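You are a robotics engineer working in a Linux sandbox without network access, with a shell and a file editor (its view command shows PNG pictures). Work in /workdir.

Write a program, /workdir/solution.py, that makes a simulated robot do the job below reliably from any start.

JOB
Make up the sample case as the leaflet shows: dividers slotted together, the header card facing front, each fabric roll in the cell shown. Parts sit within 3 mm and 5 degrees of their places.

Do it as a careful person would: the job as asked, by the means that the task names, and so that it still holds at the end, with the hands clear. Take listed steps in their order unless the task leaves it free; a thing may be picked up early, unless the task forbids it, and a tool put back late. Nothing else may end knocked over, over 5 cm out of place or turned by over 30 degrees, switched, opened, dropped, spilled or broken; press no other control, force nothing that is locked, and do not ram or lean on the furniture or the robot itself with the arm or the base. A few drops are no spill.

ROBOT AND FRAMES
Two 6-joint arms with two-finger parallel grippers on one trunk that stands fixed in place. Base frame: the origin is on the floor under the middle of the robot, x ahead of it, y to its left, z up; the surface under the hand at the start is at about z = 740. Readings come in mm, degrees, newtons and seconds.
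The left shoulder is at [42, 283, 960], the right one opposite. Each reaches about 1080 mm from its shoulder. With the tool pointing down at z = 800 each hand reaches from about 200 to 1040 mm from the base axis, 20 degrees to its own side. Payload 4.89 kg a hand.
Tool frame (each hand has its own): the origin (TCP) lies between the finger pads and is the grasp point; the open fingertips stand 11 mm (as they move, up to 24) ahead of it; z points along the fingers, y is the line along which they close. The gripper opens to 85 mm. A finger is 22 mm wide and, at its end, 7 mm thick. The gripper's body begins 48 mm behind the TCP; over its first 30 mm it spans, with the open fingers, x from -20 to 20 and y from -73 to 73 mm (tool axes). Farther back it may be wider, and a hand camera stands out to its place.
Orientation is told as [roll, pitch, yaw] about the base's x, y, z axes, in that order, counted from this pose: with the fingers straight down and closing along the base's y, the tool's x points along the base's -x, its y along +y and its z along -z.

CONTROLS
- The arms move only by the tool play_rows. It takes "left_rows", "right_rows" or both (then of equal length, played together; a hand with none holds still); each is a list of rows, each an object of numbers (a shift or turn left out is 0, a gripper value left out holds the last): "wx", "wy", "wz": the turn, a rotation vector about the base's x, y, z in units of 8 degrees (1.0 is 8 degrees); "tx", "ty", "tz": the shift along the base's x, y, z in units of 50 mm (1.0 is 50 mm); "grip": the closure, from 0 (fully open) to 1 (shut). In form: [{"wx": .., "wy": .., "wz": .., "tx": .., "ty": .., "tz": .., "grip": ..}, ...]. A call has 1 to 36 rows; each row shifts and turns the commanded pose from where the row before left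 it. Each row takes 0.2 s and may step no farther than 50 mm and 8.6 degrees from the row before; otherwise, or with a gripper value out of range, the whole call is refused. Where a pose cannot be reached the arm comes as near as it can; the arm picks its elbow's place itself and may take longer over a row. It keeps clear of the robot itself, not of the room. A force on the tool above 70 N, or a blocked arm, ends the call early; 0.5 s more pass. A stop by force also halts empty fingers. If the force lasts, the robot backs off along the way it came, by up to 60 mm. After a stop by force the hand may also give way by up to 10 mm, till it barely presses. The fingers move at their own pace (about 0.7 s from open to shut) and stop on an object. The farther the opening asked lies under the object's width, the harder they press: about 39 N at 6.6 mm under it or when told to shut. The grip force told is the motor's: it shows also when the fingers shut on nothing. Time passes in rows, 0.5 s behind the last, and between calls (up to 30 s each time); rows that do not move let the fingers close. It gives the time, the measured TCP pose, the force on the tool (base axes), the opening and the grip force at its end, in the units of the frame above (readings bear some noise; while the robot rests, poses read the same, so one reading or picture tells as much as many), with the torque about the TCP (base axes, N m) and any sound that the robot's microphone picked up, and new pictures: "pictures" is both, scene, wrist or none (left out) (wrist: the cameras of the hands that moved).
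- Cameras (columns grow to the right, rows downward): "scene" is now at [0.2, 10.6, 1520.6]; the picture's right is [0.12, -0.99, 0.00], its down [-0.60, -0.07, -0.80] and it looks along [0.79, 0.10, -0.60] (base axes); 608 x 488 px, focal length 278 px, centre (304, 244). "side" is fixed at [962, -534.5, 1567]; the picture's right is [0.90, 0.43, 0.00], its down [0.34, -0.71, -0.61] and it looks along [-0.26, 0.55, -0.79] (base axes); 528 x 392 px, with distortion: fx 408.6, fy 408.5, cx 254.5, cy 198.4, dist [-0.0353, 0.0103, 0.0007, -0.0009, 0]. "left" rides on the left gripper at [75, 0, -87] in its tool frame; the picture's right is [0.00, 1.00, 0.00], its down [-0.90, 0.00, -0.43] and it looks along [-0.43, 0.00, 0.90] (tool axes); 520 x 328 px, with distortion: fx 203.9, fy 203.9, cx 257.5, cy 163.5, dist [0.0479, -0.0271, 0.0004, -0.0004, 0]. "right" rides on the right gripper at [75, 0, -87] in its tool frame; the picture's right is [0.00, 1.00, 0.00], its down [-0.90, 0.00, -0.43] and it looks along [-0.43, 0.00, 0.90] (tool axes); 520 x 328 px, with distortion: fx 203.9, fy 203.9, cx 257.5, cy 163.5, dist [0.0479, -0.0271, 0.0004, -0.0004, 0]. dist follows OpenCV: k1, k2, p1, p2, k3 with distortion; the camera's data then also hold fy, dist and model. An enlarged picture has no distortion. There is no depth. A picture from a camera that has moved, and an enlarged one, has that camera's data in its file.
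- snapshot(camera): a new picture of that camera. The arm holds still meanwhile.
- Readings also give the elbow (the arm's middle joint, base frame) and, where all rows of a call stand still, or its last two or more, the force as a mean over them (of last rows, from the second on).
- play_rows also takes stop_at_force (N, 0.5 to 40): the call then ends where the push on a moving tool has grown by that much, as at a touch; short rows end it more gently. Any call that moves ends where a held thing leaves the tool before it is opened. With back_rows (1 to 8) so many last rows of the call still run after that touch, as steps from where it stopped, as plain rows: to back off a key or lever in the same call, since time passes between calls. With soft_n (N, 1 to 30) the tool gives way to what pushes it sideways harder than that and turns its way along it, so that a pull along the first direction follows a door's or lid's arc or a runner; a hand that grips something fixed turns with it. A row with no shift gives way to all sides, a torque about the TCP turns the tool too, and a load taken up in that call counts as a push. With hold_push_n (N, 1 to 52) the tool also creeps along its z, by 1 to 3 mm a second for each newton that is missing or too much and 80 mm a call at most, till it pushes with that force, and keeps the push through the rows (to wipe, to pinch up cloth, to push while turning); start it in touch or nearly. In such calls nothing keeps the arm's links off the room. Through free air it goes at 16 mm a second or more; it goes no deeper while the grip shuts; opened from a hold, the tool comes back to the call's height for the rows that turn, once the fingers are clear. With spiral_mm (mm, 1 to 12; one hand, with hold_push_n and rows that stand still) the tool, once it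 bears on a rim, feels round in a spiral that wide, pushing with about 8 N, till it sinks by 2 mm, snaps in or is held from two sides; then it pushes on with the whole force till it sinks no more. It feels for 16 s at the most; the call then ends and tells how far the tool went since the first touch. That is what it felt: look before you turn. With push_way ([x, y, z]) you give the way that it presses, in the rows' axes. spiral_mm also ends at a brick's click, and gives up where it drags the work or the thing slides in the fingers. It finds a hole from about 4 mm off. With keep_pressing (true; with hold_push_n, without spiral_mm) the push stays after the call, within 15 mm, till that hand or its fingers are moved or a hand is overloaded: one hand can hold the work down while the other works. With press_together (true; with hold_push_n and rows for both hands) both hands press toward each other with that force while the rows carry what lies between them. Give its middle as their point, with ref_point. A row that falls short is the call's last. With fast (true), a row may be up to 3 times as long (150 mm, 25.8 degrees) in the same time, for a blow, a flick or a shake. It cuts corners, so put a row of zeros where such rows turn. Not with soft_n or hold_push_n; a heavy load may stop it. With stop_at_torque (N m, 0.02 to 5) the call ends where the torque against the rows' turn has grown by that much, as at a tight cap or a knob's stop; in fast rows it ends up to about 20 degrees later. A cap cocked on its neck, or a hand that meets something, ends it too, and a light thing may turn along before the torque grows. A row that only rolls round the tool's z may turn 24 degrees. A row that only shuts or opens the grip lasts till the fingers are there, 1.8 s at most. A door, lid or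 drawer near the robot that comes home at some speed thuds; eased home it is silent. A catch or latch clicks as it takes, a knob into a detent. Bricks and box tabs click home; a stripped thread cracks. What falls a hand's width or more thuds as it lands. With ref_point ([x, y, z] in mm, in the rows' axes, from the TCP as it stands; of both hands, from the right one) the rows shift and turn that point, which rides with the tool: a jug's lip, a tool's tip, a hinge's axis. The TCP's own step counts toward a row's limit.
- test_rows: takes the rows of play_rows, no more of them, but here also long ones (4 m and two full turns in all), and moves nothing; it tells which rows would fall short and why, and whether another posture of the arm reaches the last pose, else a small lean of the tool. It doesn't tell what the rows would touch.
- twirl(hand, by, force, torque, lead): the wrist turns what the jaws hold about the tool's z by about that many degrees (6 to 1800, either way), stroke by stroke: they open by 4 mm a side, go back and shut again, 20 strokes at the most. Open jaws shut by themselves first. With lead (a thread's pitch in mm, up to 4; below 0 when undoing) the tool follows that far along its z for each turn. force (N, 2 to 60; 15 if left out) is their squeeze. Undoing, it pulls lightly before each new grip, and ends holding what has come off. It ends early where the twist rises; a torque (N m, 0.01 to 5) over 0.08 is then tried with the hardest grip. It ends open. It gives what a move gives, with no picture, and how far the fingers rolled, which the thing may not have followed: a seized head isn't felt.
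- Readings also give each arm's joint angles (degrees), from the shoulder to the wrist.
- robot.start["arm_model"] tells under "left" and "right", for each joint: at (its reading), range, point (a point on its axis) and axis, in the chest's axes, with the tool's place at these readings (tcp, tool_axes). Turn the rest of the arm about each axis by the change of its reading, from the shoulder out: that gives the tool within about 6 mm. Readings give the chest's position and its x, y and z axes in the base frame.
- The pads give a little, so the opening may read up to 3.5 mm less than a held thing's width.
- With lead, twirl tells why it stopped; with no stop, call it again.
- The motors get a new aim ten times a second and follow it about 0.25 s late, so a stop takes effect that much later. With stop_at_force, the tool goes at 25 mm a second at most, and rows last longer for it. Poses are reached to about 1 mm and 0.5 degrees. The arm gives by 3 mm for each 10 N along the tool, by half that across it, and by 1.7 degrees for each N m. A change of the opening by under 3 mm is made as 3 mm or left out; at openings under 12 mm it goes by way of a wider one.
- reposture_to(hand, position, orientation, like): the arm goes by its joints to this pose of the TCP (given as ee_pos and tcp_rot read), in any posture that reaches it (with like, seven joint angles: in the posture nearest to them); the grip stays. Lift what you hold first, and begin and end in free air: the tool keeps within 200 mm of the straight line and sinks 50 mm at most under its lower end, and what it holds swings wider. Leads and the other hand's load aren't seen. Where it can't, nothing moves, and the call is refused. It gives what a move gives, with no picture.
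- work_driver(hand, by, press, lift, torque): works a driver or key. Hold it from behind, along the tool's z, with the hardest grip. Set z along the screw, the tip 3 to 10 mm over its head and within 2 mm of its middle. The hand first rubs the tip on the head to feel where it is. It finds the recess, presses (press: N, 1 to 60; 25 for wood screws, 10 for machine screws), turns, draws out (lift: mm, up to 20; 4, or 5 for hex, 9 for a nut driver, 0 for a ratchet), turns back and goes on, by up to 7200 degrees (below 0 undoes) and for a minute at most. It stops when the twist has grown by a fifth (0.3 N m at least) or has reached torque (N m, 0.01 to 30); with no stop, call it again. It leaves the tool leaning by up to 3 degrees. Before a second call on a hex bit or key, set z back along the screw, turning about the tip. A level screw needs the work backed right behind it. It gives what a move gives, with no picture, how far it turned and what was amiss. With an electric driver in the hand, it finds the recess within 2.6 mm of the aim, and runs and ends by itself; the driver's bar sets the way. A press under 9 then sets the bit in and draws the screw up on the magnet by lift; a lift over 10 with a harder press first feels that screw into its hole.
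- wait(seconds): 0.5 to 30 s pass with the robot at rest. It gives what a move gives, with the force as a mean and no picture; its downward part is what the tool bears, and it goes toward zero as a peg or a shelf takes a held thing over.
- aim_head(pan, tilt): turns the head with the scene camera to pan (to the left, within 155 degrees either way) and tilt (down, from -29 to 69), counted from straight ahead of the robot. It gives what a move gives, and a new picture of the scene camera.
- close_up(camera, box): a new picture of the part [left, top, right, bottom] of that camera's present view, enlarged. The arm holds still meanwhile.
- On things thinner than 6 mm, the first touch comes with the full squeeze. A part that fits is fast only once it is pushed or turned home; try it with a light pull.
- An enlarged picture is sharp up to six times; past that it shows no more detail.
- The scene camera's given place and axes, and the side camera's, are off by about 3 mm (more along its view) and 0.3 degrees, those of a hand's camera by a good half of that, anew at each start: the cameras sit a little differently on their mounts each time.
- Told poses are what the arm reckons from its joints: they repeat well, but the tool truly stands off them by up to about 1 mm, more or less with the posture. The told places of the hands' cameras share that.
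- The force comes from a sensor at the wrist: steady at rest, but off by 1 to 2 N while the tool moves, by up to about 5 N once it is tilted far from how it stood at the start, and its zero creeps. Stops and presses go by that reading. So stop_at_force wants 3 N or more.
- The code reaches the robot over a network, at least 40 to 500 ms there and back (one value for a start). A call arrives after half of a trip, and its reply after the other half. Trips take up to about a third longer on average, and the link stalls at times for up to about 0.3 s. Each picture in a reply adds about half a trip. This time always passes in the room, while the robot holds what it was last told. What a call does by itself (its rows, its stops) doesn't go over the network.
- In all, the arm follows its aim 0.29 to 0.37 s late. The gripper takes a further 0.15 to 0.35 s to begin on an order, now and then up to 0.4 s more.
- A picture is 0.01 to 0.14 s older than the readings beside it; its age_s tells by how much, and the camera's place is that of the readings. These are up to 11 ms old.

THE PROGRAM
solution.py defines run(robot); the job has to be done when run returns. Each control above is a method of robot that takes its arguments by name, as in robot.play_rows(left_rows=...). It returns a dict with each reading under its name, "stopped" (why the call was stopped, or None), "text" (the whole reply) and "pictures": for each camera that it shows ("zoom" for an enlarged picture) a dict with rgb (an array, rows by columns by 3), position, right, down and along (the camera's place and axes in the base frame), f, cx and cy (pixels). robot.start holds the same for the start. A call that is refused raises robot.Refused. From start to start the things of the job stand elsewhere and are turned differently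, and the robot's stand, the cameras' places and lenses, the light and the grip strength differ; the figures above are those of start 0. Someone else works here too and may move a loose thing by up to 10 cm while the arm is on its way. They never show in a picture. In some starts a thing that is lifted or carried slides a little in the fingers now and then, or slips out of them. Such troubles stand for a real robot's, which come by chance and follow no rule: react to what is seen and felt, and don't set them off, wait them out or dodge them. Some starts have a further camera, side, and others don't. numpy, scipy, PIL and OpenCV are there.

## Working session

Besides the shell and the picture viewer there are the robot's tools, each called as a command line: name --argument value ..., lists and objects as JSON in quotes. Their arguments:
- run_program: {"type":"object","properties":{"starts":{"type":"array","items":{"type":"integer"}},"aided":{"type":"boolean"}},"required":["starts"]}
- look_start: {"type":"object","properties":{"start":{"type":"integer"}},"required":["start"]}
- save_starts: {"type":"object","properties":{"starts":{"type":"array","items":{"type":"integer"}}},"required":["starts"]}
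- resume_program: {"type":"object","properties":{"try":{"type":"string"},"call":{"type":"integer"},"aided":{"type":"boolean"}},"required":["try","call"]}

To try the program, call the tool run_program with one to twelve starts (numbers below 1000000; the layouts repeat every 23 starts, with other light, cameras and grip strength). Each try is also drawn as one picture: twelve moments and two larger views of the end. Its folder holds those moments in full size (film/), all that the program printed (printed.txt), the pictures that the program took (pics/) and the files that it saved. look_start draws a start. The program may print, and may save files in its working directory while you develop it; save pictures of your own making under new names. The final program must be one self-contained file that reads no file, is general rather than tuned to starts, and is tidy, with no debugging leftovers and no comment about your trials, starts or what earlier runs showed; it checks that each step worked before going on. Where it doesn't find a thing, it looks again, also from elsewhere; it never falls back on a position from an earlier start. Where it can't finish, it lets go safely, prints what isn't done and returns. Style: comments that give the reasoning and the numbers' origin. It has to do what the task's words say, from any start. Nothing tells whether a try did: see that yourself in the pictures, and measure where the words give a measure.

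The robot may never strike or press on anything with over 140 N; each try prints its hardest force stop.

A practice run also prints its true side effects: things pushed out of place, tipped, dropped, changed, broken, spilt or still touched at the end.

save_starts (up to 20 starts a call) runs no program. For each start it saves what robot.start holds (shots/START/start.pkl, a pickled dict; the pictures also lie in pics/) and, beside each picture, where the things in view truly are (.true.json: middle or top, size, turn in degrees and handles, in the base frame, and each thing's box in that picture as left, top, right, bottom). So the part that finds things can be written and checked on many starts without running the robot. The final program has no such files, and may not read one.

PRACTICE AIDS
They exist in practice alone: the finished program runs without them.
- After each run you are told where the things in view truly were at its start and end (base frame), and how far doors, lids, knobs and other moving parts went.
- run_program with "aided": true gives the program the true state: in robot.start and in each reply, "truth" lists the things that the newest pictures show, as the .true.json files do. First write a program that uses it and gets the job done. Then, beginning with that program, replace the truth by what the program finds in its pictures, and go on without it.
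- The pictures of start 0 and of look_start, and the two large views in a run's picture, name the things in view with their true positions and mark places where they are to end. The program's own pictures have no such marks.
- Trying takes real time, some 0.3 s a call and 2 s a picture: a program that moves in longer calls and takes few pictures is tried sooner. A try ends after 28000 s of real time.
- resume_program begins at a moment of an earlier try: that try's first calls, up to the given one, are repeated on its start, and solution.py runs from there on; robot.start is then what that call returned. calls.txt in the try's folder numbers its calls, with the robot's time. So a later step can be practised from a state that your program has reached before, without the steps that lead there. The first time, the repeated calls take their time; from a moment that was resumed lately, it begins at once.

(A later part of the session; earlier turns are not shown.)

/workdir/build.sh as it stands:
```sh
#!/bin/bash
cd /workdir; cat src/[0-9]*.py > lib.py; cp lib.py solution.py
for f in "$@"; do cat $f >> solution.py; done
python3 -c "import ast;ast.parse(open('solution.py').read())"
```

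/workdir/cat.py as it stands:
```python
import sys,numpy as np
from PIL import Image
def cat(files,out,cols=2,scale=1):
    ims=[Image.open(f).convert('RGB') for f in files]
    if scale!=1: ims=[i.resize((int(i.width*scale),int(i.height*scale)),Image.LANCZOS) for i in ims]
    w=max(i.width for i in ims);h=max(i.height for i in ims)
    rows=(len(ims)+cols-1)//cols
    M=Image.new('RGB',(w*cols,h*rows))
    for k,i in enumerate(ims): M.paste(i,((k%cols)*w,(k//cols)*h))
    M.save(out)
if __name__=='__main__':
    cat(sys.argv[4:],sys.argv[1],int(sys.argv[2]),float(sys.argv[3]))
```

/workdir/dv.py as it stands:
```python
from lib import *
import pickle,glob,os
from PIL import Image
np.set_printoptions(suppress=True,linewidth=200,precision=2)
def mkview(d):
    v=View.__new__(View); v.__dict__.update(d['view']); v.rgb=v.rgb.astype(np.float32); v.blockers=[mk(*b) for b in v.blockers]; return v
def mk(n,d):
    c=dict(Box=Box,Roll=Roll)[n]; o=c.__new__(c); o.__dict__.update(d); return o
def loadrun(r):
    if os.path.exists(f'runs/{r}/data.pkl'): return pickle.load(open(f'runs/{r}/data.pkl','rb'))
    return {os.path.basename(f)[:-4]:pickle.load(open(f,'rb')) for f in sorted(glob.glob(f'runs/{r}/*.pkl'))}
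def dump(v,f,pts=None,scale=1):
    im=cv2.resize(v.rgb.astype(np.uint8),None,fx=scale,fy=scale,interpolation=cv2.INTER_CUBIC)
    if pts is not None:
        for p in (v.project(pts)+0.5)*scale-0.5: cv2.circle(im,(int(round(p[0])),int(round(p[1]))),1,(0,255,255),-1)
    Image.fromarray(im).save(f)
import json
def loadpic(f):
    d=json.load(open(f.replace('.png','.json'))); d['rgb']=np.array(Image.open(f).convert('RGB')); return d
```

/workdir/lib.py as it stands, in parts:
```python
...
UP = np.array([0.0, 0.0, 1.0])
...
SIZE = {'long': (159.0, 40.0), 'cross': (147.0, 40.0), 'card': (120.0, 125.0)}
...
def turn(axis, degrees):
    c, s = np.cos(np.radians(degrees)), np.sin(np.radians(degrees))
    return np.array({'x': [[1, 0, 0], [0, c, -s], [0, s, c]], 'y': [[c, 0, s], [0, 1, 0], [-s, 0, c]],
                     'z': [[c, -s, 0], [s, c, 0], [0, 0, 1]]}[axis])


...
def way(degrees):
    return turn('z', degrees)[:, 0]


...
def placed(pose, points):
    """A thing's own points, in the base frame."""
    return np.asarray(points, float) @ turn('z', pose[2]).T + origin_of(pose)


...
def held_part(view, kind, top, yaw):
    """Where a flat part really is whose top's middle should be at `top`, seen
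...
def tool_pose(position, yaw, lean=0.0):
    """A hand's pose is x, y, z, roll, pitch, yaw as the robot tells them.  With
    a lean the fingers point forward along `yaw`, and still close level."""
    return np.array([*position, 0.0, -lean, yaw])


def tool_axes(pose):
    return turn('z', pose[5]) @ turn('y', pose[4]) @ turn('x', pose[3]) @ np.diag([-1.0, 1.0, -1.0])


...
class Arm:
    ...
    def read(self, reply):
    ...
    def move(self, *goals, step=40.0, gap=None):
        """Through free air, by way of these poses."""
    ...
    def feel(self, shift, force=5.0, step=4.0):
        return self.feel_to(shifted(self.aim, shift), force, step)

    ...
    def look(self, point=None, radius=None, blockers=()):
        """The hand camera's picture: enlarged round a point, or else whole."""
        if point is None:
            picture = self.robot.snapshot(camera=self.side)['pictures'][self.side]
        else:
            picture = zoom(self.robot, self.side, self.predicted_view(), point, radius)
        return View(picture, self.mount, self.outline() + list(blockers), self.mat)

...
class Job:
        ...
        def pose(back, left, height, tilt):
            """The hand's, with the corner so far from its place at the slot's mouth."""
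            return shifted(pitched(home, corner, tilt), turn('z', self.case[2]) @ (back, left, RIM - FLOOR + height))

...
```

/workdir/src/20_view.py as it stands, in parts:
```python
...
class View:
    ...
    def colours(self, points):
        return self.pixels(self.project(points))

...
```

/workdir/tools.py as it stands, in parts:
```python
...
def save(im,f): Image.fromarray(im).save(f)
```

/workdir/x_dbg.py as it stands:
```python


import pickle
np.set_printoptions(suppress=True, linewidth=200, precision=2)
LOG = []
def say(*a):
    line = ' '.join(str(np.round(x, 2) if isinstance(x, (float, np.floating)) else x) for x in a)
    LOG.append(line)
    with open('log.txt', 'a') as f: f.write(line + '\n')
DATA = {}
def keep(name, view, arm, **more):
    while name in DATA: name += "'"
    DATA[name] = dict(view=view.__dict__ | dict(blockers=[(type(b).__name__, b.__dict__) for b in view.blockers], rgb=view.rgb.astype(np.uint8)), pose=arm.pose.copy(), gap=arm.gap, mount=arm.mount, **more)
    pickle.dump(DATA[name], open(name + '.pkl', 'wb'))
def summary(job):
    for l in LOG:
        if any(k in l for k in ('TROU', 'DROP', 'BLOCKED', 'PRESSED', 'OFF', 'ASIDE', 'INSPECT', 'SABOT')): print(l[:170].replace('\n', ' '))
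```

View /workdir/v/a.png

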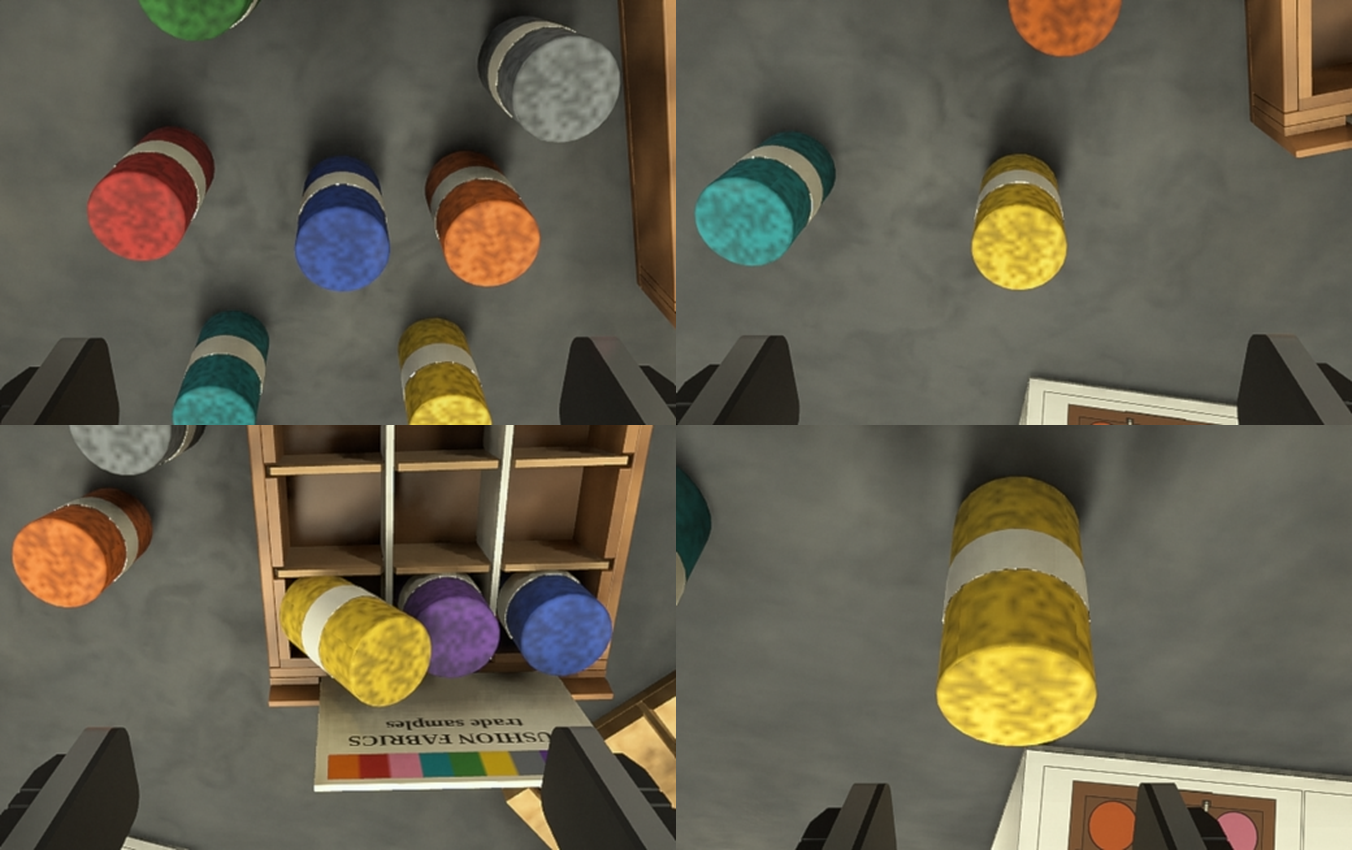

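```bash
cd /workdir; sed -n 1,46p runs/017_start54/log.txt | cut -c1-200; cat runs/017_start54/printed.txt | tail -5; ls runs/017_start54 | tr '\n' ' '; grep -n "" runs/017_start54/calls.txt | sed -n 95,135p | cut -c1-170
```

```text
leaflet [1075.66  -55.49    4.  ] 0.9 edge 612.0 case [882.65 -57.2   -2.02   3.74] 0.95 1.0
block [748.36 150.97  -4.38] 0.83 0.92
spots [0.96, 0.94, 0.91, 0.91, 0.91, 0.9, 0.89, 0.87, 0.87, 0.66, 0.6, 0.59]
discs [0.04 0.02 0.05 0.28 0.04 0.04 0.12 0.07 0.12] [0.36 0.34 0.25 0.38 0.42 0.4  0.32 0.35 0.36]
first [889.22 -59.13  -1.62  -1.29] [ 6.57 -1.93  0.39 -5.02] 1.0
route left (-79.5, 0.0, 90.0) [889.22 -59.13  -1.62] [809.22 -51.13   4.38] 11 [809.75 -56.88 796.     0.     0.    88.38]
see_case [890.53 -56.32  -1.57  -0.87] [1.31 2.81 0.06] support 0.99 289
see_case [811.18 -48.56   4.24  -0.86] [ 1.96  2.57 -0.13] support 1.0 290
shifts [-0.02  0.   -0.29  0.02 -0.07 -0.04 -0.08  0.03  0.31  0.09  0.04 -0.02]
mount left [ 1.41 -0.42 -1.51  0.06  0.01  0.03] [809.62 -49.92   4.27   0.  ] [np.float64(1.0), np.float64(0.98), np.float64(1.0), np.float64(1.0)]
block [749.68 149.58  -3.82] [-5.25  0.57  0.56] 0.7 1.0
see_case [809.56 -49.81   4.31   0.08] [-0.06  0.1   0.04] support 0.98 239
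held long [-0.4  -0.77  0.  ] 0.14
low hover [ 0.64 -0.64 45.15] [ 0.3  -0.1   0.03]
long inserted [ 0.24 -0.61 -0.15] [-0.3  1.1  4.2]
see_case [809.78 -49.61   4.26   0.32] [ 0.21  0.21 -0.05] support 1.0 310
seated long [0.64 0.53] 1.0 48 [0.16 0.29]
block [749.7  149.33  -3.57] [ 0.02 -0.25  0.25] 0.89 1.0
see_case [809.64 -49.64   4.3    0.2 ] [-0.14 -0.04  0.04] support 0.99 290
held long [-0.1  -0.93  0.  ] 0.11
low hover [ 0.58  0.34 44.44] [ 0.   -0.1  -0.29]
long inserted [ 0.24 -0.23 -1.06] [-0.2  1.   1.2]
see_case [810.01 -49.61   4.19   0.35] [ 0.37  0.03 -0.11] support 0.98 355
seated long [-0.54  0.46] 1.0 50 [0.16 0.27]
block [749.45 149.44  -3.54] [-0.25  0.11  0.03] 0.77 0.94
see_case [809.24 -49.5    4.26  -0.18] [-0.77  0.11  0.07] support 0.99 301
held card [-0.5  -0.55  0.  ] 0.18
card at end [-0.26 -0.85  0.28  0.    0.4   0.22] [ 0.2 -2.5  0.8] [-0.38 -0.03 -0.02]
card upright [-0.26 -0.84  0.2  -0.1   0.1   0.12] [-0.2  0.7 -0.5] [-0.14 -0.04  0.01]
card inserted [0.07 0.3  0.1 ] [-0.2   0.    0.02] [-0.1  0.   2.7] [-0.12231148963326177, 0.20321872113390782]
see_case [809.38 -49.3    4.32  -0.06] [0.14 0.2  0.06] support 1.0 255
seated card [0.85 1.13] 0.98 41 [0.15 0.24]
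block [749.75 148.97  -3.6 ] [ 0.3  -0.48 -0.07] 0.82 1.0
see_case [809.6  -49.94   4.3   -0.06] [ 0.22 -0.64 -0.02] support 0.96 311
held cross [-0.1  -0.79  0.  ] 0.17
low hover [-0.62  0.34 44.8 ] [0.1  0.1  0.27]
cross inserted [-0.23  0.21 -0.  ] [-1.6 -1.   5.1]
see_case [809.26 -49.58   4.3    0.38] [-0.34  0.36  0.  ] support 0.98 381
seated cross [0.14 1.46] 1.0 56 [0.17 0.26]
block [749.61 149.28  -3.56] [-0.14  0.32  0.05] 0.75 1.0
see_case [809.61 -49.61   4.31   0.05] [ 0.35 -0.03  0.  ] support 0.96 362
held cross [-0.2  -0.54  0.  ] 0.09
low hover [-0.36  0.48 44.39] [ 0.3  -0.1  -0.12]
cross BLOCKED [-0.95 -0.68 22.49] [-4.23 -0.29  4.6 ] [0.01 0.06 0.07] 31.32
low hover [-1.72 -0.22 43.49] [ 0.2   0.   -0.02]
cross BLOCKED [-0.78  0.21 22.39] [ 1.39 -0.2   3.8 ] [ 0.05 -0.19  0.02] 33.48
cross BLOCKED [ 6.36 -0.42 20.04] [0.14 0.49 4.6 ] [-0.05  0.12  0.02] -28.6
cross BLOCKED [ 8.13  0.23 20.04] [ 0.43 -3.15  6.  ] [-0.09  0.06  0.09] -13.04
cross BLOCKED [10.66 -0.59 20.74] [ 2.47 -0.51  4.3 ] [ 0.11  0.04 -0.02] -36.9
cross BLOCKED [ 2.24 -0.49  5.34] [2.67 0.81 5.8 ] [-0.01  0.1  -0.04] -39.25
TROUBLE the cross part does not go in
calls.txt film film.png held0.pkl held1.pkl held2.pkl held3.pkl held4'''.pkl held4''.pkl held4'.pkl held4.pkl log.txt pics printed.txt rack0.pkl rack1.pkl rack2'''''''.pkl rack2''''''.pkl rack2'''''.pkl rack2''''.pkl rack2'''.pkl rack2''.pkl rack2'.pkl rack2.pkl rack3.pkl rack4.pkl seated1.pkl seated2.pkl seated3.pkl seated4.pkl solution.py 95:95 161.9 s play_rows
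96:96 162.0 s close_up
97:97 162.3 s close_up
98:98 163.4 s play_rows
99:99 165.1 s play_rows
100:100 166.1 s play_rows
101:101 167.2 s play_rows
102:102 168.2 s play_rows
103:103 169.3 s play_rows
104:104 170.3 s play_rows
105:105 172.7 s play_rows
106:106 175.8 s play_rows
107:107 177.6 s play_rows
108:108 180.1 s play_rows
109:109 180.3 s close_up
110:110 184.4 s play_rows
111:111 184.6 s close_up
112:112 186.0 s play_rows
113:113 188.0 s play_rows
114:114 189.4 s play_rows
115:115 190.9 s play_rows
116:116 194.6 s play_rows
117:117 194.7 s close_up
118:118 195.0 s close_up
119:119 196.1 s play_rows
120:120 197.8 s play_rows
121:121 198.8 s play_rows
122:122 199.9 s play_rows
123:123 201.0 s play_rows
124:124 202.0 s play_rows
125:125 203.1 s play_rows
126:126 205.5 s play_rows
127:127 207.8 s play_rows
128:128 208.8 s play_rows
129:129 210.3 s play_rows
130:130 211.3 s play_rows
131:131 213.8 s play_rows
132:132 215.9 s play_rows
133:133 216.9 s play_rows
134:134 218.4 s play_rows
135:135 219.4 s play_rows
```

```bash
cd /workdir; cat > x_exp.py <<'E'

def run(robot):
    import pickle
    r = robot.start
    print(r['text'][:600])
    def mk(side):
        a = Arm.__new__(Arm); a.robot, a.side = robot, side; a.read(robot.start); a.aim = a.pose.copy(); a.held = 0; a.mount = np.zeros(6); a.mat=None
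        a.lens = robot.snapshot(camera=side)['pictures'][side]
        a.camera = {k: (np.array(a.lens[k]) - (a.pose[:3] if k == 'position' else 0)) @ tool_axes(a.pose) for k in ('position', 'right', 'down', 'along')}
        return a
    L, R = mk('left'), mk('right')
    case = np.array([809.61, -49.61, 4.31])
    tgt = placed(case, (-5, -25.5, 790))
    # right hand looks from the right
    for lean, d, h in ((20, 95, 60),):
        p = tool_pose(placed(case, (-5, -25.5 - 190, 860)), 4.31 + 90, 35)
        R.move(tool_pose((700, -350, 1000), 60), p, gap=85.)
        for q in ((-5, -25.5, 785), (18.5, -25.5, 785), (-28.5, -25.5, 785)):
            v = R.look(placed(case, q), 90 if q[0] == -5 else 25)
            keep('e', v, R)
    for f in (20, 30, 40):
        h = L.feel(-10 * UP, f, 2.0)
        print(f, L.pose, L.force, L.torque, h)
E
./build.sh x_dbg.py x_exp.py
```

```text
(no output)
```

resume_program --try "017_start54" --call 127

```text
start 54: the program ran to its end; ended at 219 s after 9 calls; force stops 0; side effects: sc cross0 is still touched; picture: runs/018_start54/film.png
truly, at the start (base frame, mm): sample case middle [888.0, -57.0, 769.0], turned -92.0 degrees; long divider middle [669.0, 155.0, 768.0], turned -94.0 degrees; cross divider middle [748.0, 150.0, 768.0], turned -94.0 degrees; long divider middle [708.0, 153.0, 768.0], turned -94.0 degrees; cross divider middle [788.0, 147.0, 768.0], turned -94.0 degrees; header card middle [825.0, 144.0, 810.0], turned -94.0 degrees; fabric roll middle [862.0, -279.0, 775.0], turned 156.0 degrees; fabric roll middle [1041.0, -343.0, 775.0], turned -92.0 degrees; fabric roll middle [705.0, -190.0, 775.0], turned -95.0 degrees; fabric roll middle [913.0, -213.0, 775.0], turned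 -87.0 degrees; fabric roll middle [716.0, -360.0, 775.0], turned -118.0 degrees; fabric roll middle [976.0, -186.0, 775.0], turned -71.0 degrees; fabric roll middle [715.0, -250.0, 775.0], turned -100.0 degrees; fabric roll middle [832.0, -367.0, 775.0], turned -61.0 degrees; fabric roll middle [817.0, -205.0, 775.0], turned -94.0 degrees; slotted block middle [748.0, 150.0, 750.0], turned -94.0 degrees
truly, at the end (base frame, mm): sample case middle [811.0, -50.0, 769.0], turned -86.0 degrees; long divider middle [829.0, -48.0, 767.0], turned -86.0 degrees; cross divider middle [807.0, -76.0, 791.0], turned -176.0 degrees; long divider middle [783.0, -52.0, 767.0], turned -86.0 degrees; cross divider middle [804.0, -25.0, 767.0], turned -175.0 degrees; header card middle [887.0, -44.0, 809.0], turned -86.0 degrees; fabric roll middle [862.0, -279.0, 775.0], turned 156.0 degrees; fabric roll middle [1041.0, -343.0, 775.0], turned -92.0 degrees; fabric roll middle [705.0, -190.0, 775.0], turned -95.0 degrees; fabric roll middle [913.0, -213.0, 775.0], turned -87.0 degrees; fabric roll middle [716.0, -360.0, 775.0], turned -118.0 degrees; fabric roll middle [976.0, -186.0, 775.0], turned -71.0 degrees; fabric roll middle [715.0, -250.0, 775.0], turned -100.0 degrees; fabric roll middle [832.0, -367.0, 775.0], turned -61.0 degrees; fabric roll middle [817.0, -205.0, 775.0], turned -94.0 degrees; slotted block middle [749.0, 150.0, 750.0], turned -94.0 degrees
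t: 207.8
left_ee_pos: [805.7, -75.6, 817.6]
left_tcp_rot: [0.2, -0.4, 4.2]
left_ft_force: [-3.7, -0.2, 1.2]
left_wrist_torque: [-0.11, -0.03, 0.05]
left_finger_gap: 3.2
left_grip_force: 17.0
left_joint angles: [25.1, 68.8, 0.0, 29.3, 98.3, 90.4, 29.3]
left_elbow: [415.9, 246.1, 1113.8]
right_ee_pos: [430.1, -519.5, 1060.1]
right_tcp_rot: [-0.1, 0.0, 0.0]
right_ft_force: [0.2, 0.3, 0.4]
right_wrist_torque: [-0.07, 0.02, 0.01]
right_finger_gap: 85.2
right_grip_force: 0.1
right_joint angles: [-35.5, -17.5, 0.0, 116.8, 99.3, 90.1, -35.5]
right_elbow: [-39.9, -339.9, 1364.9]
left joints allow a tur
20 [806.1 -75.4 817.    0.   -0.3   4.2] [-7.5  1.5 17.1] [-0.04  0.05  0.05] 9.399999999999977
30 [807.8 -75.4 810.2  -0.1  -0.5   4.2] [-3.9  1.5 22.6] [-0.03  0.06  0.01] 4.2000000000000455
40 [808.6 -75.3 800.5  -0.2  -0.7   4.2] [-0.6  0.5 22.6] [-0.06 -0.04  0.02] 1.2999999999999545
```

```bash
cd /workdir; python3 - <<'E'
from dv import *
D=loadrun('018_start54')
for i,k in enumerate(D):
    v=mkview(D[k]); dump(v,f'v/i{i}.png'); print(k)
E
python3 cat.py v/a.png 2 1.4 v/i0.png v/i1.png v/i2.png
```

```text
e''
e'
e
```

View /workdir/v/a.png

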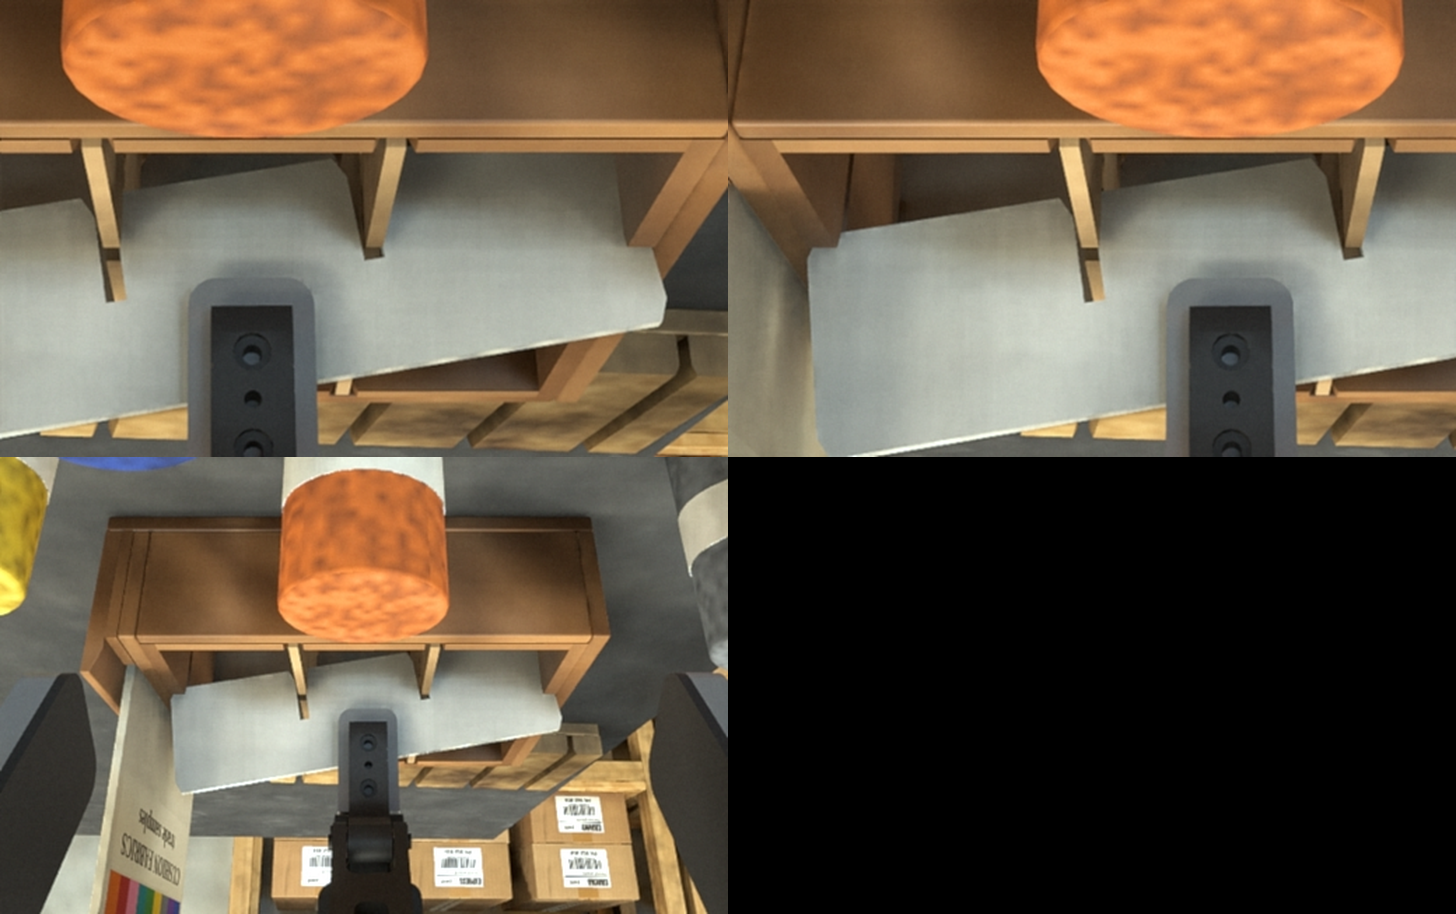

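```bash
cd /workdir; for d in runs/01[3-7]_*; do echo -n "$d: "; grep -E "^(long|cross) (BLOCKED|inserted)|^PRESSED" $d/log.txt | head -14 | awk '{ if ($2=="BLOCKED") { gsub(/[\[\]]/," "); printf "%s-B(%s,%s) ", $1,$5,$6 } else if ($1=="PRESSED") printf "P(%s) ", $2; else printf "%s ", $1 }'; echo; done; cat shots/0/pics/*scene*.true.json | head -30
```

```text
runs/013_start62: long 
runs/013_start63: long long cross cross 
runs/013_start64: long long cross cross 
runs/013_start65: long long cross cross 
runs/013_start66: long long cross-B(34.76,-5.65) cross cross 
runs/013_start67: long long cross cross 
runs/013_start68: long long cross cross 
runs/013_start69: long long cross cross 
runs/014_start60: long long 
runs/014_start64: long long 
runs/014_start68: long long 
runs/014_start69: long long P(card) 
runs/015_start46: long long cross-B(32.96,-4.09) cross cross-B(33.94,-7.31) cross 
runs/015_start47: long long cross cross 
runs/015_start48: long long cross cross 
runs/015_start49: long long cross cross-B(36.76,-2.9) cross 
runs/015_start50: long long cross cross 
runs/015_start51: long long cross cross 
runs/016_start46: long long cross cross 
runs/016_start47: long long cross cross-B(33.28,-5.88) cross 
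runs/016_start48: long long cross cross 
runs/016_start49: long long cross-B(33.36,-6.31) cross cross 
runs/017_start48: long long cross cross 
runs/017_start50: long long cross cross 
runs/017_start51: long long cross cross 
runs/017_start52: long long cross cross 
runs/017_start53: long 
runs/017_start54: long long cross cross-B(22.49,-4.23) cross-B(22.39,1.39) cross-B(22.39,2.1) cross-B(22.29,2.56) cross-B(22.29,2.46) cross-B(22.49,1.45) cross-B(21.99,2.32) cross-B(22.09,-2.06) cross-B(4.14,4.58) cross cross-B(21.07,-4.24) 
{"time_s": 0.0, "things": [{"name": "sample case", "centre": [789.0, -10.0, 769.0], "size": [172.0, 170.0, 59.0], "yaw": -101.0, "tilt": 0, "foot_top_z": [740.0, 799.0], "box": [306, 254, 360, 303]}, {"name": "long divider", "centre": [647.0, 182.0, 768.0], "size": [159.0, 3.0, 40.0], "yaw": -57.0, "tilt": 0, "foot_top_z": [748.0, 788.0], "box": [256, 289, 298, 312]}, {"name": "cross divider", "centre": [714.0, 226.0, 768.0], "size": [147.0, 3.0, 40.0], "yaw": -57.0, "tilt": 0, "foot_top_z": [748.0, 788.0], "box": [250, 276, 288, 296]}, {"name": "long divider", "centre": [680.0, 204.0, 768.0], "size": [159.0, 3.0, 40.0], "yaw": -57.0, "tilt": 0, "foot_top_z": [748.0, 788.0], "box": [252, 282, 294, 304]}, {"name": "cross divider", "centre": [747.0, 248.0, 768.0], "size": [147.0, 3.0, 40.0], "yaw": -57.0, "tilt": 0, "foot_top_z": [748.0, 788.0], "box": [247, 269, 284, 289]}, {"name": "header card", "centre": [778.0, 269.0, 810.0], "size": [120.0, 3.0, 125.0], "yaw": -57.0, "tilt": 3, "foot_top_z": [748.0, 873.0], "box": [245, 248, 277, 280]}, {"name": "fabric roll", "centre": [735.0, -219.0, 775.0], "size": [40.0, 40.0, 70.0], "yaw": -89.0, "tilt": 0, "foot_top_z": [740.0, 810.0], "box": [384, 280, 399, 301]}, {"name": "fabric roll", "centre": [891.0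, -292.0, 775.0], "size": [40.0, 40.0, 70.0], "yaw": -79.0, "tilt": 0, "foot_top_z": [740.0, 810.0], "box": [398, 255, 412, 274]}, {"name": "fabric roll", "centre": [646.0, -127.0, 775.0], "size": [40.0, 40.0, 70.0], "yaw": -95.0, "tilt": 0, "foot_top_z": [740.0, 810.0], "box": [360, 297, 374, 319]}, {"name": "fabric roll", "centre": [831.0, -163.0, 775.0], "size": [40.0, 40.0, 70.0], "yaw": -94.0, "tilt": 0, "foot_top_z": [740.0, 810.0], "box": [367, 262, 380, 281]}, {"name": "fabric roll", "centre": [611.0, -289.0, 775.0], "size": [40.0, 40.0, 70.0], "yaw": -86.0, "tilt": 0, "foot_top_z": [740.0, 810.0], "box": [410, 309, 427, 332]}, {"name": "fabric roll", "centre": [931.0, -217.0, 775.0], "size": [40.0, 40.0, 70.0], "yaw": -113.0, "tilt": 0, "foot_top_z": [740.0, 810.0], "box": [379, 247, 391, 266]}, {"name": "fabric roll", "centre": [619.0, -230.0, 775.0], "size": [40.0, 40.0, 70.0], "yaw": -87.0, "tilt": 0, "foot_top_z": [740.0, 810.0], "box": [391, 306, 408, 329]}, {"name": "fabric roll", "centre": [683.0, -308.0, 775.0], "size": [40.0, 40.0, 70.0], "yaw": 111.0, "tilt": 0, "foot_top_z": [740.0, 810.0], "box": [411, 293, 428, 313]}, {"name": "fabric roll", "centre": [721.0, -163.0, 775.0], "size": [40.0, 40.0, 70.0], "yaw": -92.0, "tilt": 0, "foot_top_z": [740.0, 810.0], "box": [369, 282, 383, 303]}, {"name": "slotted block", "centre": [714.0, 226.0, 750.0], "size": [100.0, 200.0, 20.0], "yaw": -57.0, "tilt": 0, "foot_top_z": [740.0, 760.0], "box": [251, 271, 293, 314]}]}
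```

```bash
cd /workdir; python3 - <<'E'
from dv import *
ims=[]
for r,k,kind in (('017_start54','held0','long'),('017_start54','held3','cross'),('017_start54','held4','cross'),('017_start54',"held4'''",'cross'),('015_start46','held1','long'),('015_start46','held4','cross')):
    d=loadrun(r)[k]; v=mkview(d); top=d['top']; yaw=d['pose'][5]; half=SIZE[kind][0]/2
    a=np.arange(half+16,half-16,-0.1); c=np.arange(-10,10,0.1)
    P=top-a[:,None,None]*way(yaw)+c[None,:,None]*way(yaw+90)
    im=v.colours(P).astype(np.uint8).copy()
    im[160,::4]=(0,255,255)
    real,_=held_part(v,kind,top,yaw); e=(real-top)@way(yaw)
    im[int(160+e*10),::2]=(255,0,0)
    ims.append(im); print(r,k,e,(v.eye-top)@turn('z',yaw))
Image.fromarray(np.hstack(ims)).resize((1200*1,320*1)).save('v/a.png')
E
```

```text
017_start54 held0 -0.39999999999994973 [-76.54   1.35  96.73]
017_start54 held3 -0.09999999999994594 [-75.6    0.73  96.94]
017_start54 held4 -0.2000000000000099 [-75.88   1.05  96.54]
017_start54 held4''' 10.299999999999953 [-75.71   1.03  97.14]
015_start46 held1 0.7000000000000453 [-75.45   0.6   93.35]
015_start46 held4 -1.2999999999999496 [-76.19   0.29  93.55]
```

View /workdir/v/a.png

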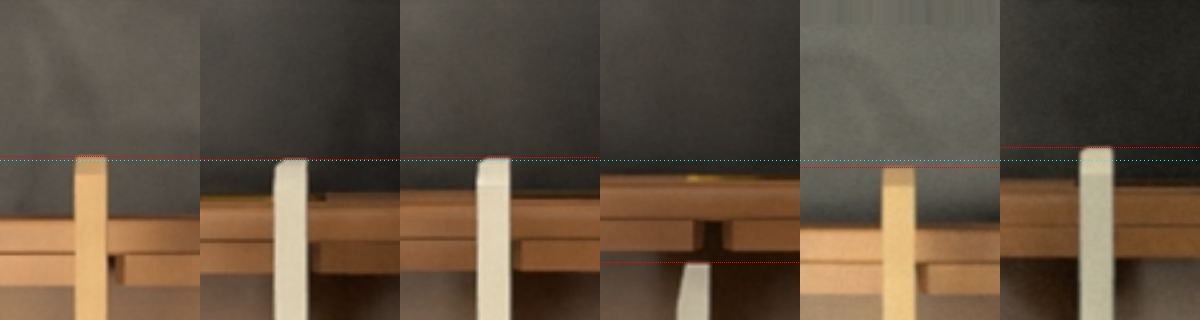

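```bash
cd /workdir; ls -d runs/* | wc -l; grep -H -E "^DROP" runs/*/log.txt runs/*/printed.txt 2>/dev/null | sed 's/printed.txt/log.txt/' | cut -c1-200 | sort -u; grep -l -E "lost what it held" runs/*/printed.txt | tr '\n' ' '; ls runs | cut -d_ -f1 | uniq -c | tr '\n' ' '
```

```text
64
runs/011_start52/log.txt:DROP right [ 747.6 -197.5  971.2   -0.5  -27.9   41.5] t: 448.0
runs/011_start52/log.txt:DROP right [ 747.6 -197.5  971.2   -0.5  -27.9   41.5] t: 448.0 left_ee_pos: [430.6, 478.4, 1059.3] left_tcp_rot: [0.0, 0.2, 0.2] left_ft_force: [0.0,
runs/011_start52/log.txt:DROP right [ 822.8 -265.4  970.6    0.1  -28.    13.5] t: 231.9
runs/011_start52/log.txt:DROP right [ 822.8 -265.4  970.6    0.1  -28.    13.5] t: 231.9 left_ee_pos: [430.6, 478.5, 1059.3] left_tcp_rot: [0.0, 0.2, 0.2] left_ft_force: [0.2,
runs/011_start59/log.txt:DROP right [1029.5 -217.5  955.9   -0.1  -27.7   12.3] t: 254.0
runs/011_start59/log.txt:DROP right [1029.5 -217.5  955.9   -0.1  -27.7   12.3] t: 254.0 left_ee_pos: [430.7, 480.2, 1059.6] left_tcp_rot: [0.0, 0.0, 0.1] left_ft_force: [0.1,
runs/012_start53/log.txt:DROP left [907.4 196.  820.6   0.1   0.1  88. ] from [872.3 197.1 795.4] 2.7 stopped in row 3 (left hand): the held thing left the tool; the commanded pose is now the mea
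runs/012_start53/log.txt:DROP left [907.4 196.  820.6   0.1   0.1  88. ] from [872.3 197.1 795.4] 2.7 stopped in row 3 (left hand): the held thing left the tool; the commanded pose is now the measured
runs/012_start53/log.txt:DROP right [ 700.7 -159.1  903.1    0.1  -28.    25.9] from [ 666.8 -252.5  814.4] 3.0 stopped in row 5 (right hand): the held thing left the tool; the commanded pose is 
runs/012_start53/log.txt:DROP right [ 700.7 -159.1  903.1    0.1  -28.    25.9] from [ 666.8 -252.5  814.4] 3.0 stopped in row 5 (right hand): the held thing left the tool; the commanded pose is now t
runs/013_start62/log.txt:DROP left [805.9 139.6 814.4   0.2   0.2  92.5] from [710.2 372.1 794.8] 16.0 stopped in row 5 (left hand): the held thing left the tool; the commanded pose is now the me
runs/013_start62/log.txt:DROP left [805.9 139.6 814.4   0.2   0.2  92.5] from [710.2 372.1 794.8] 16.0 stopped in row 5 (left hand): the held thing left the tool; the commanded pose is now the measure
runs/017_start52/log.txt:DROP left [840.4 125.4 937.5   0.   -0.2  62.5] from [851.8 139.8 795.7] 3.0 stopped in row 4 (left hand): the held thing left the tool; the commanded pose is now the mea
runs/017_start52/log.txt:DROP left [840.4 125.4 937.5   0.   -0.2  62.5] from [851.8 139.8 795.7] 3.0 stopped in row 4 (left hand): the held thing left the tool; the commanded pose is now the measured
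runs/017_start52/log.txt:DROP left [892.8 133.1 903.2  -0.1  25.   65.8] from [892.7 133.1 878.7] 1.7 stopped in row 3 (left hand): the held thing left the tool; the commanded pose is now the mea
runs/017_start52/log.txt:DROP left [892.8 133.1 903.2  -0.1  25.   65.8] from [892.7 133.1 878.7] 1.7 stopped in row 3 (left hand): the held thing left the tool; the commanded pose is now the measured
runs/017_start53/log.txt:DROP left [824.5 131.7 871.3   0.1   0.1  90.8] from [833.3 199.7 795. ] 3.2 stopped in row 5 (left hand): the held thing left the tool; the commanded pose is now the mea
runs/017_start53/log.txt:DROP left [824.5 131.7 871.3   0.1   0.1  90.8] from [833.3 199.7 795. ] 3.2 stopped in row 5 (left hand): the held thing left the tool; the commanded pose is now the measured
runs/011_start52/printed.txt runs/011_start59/printed.txt runs/012_start53/printed.txt runs/013_start62/printed.txt runs/017_start52/printed.txt runs/017_start53/printed.txt       1 003       1 004       1 005       1 006       8 007       2 008       2 009       6 010      10 011       3 012       8 013       4 014       6 015       4 016       6 017       1 018 # notes
```

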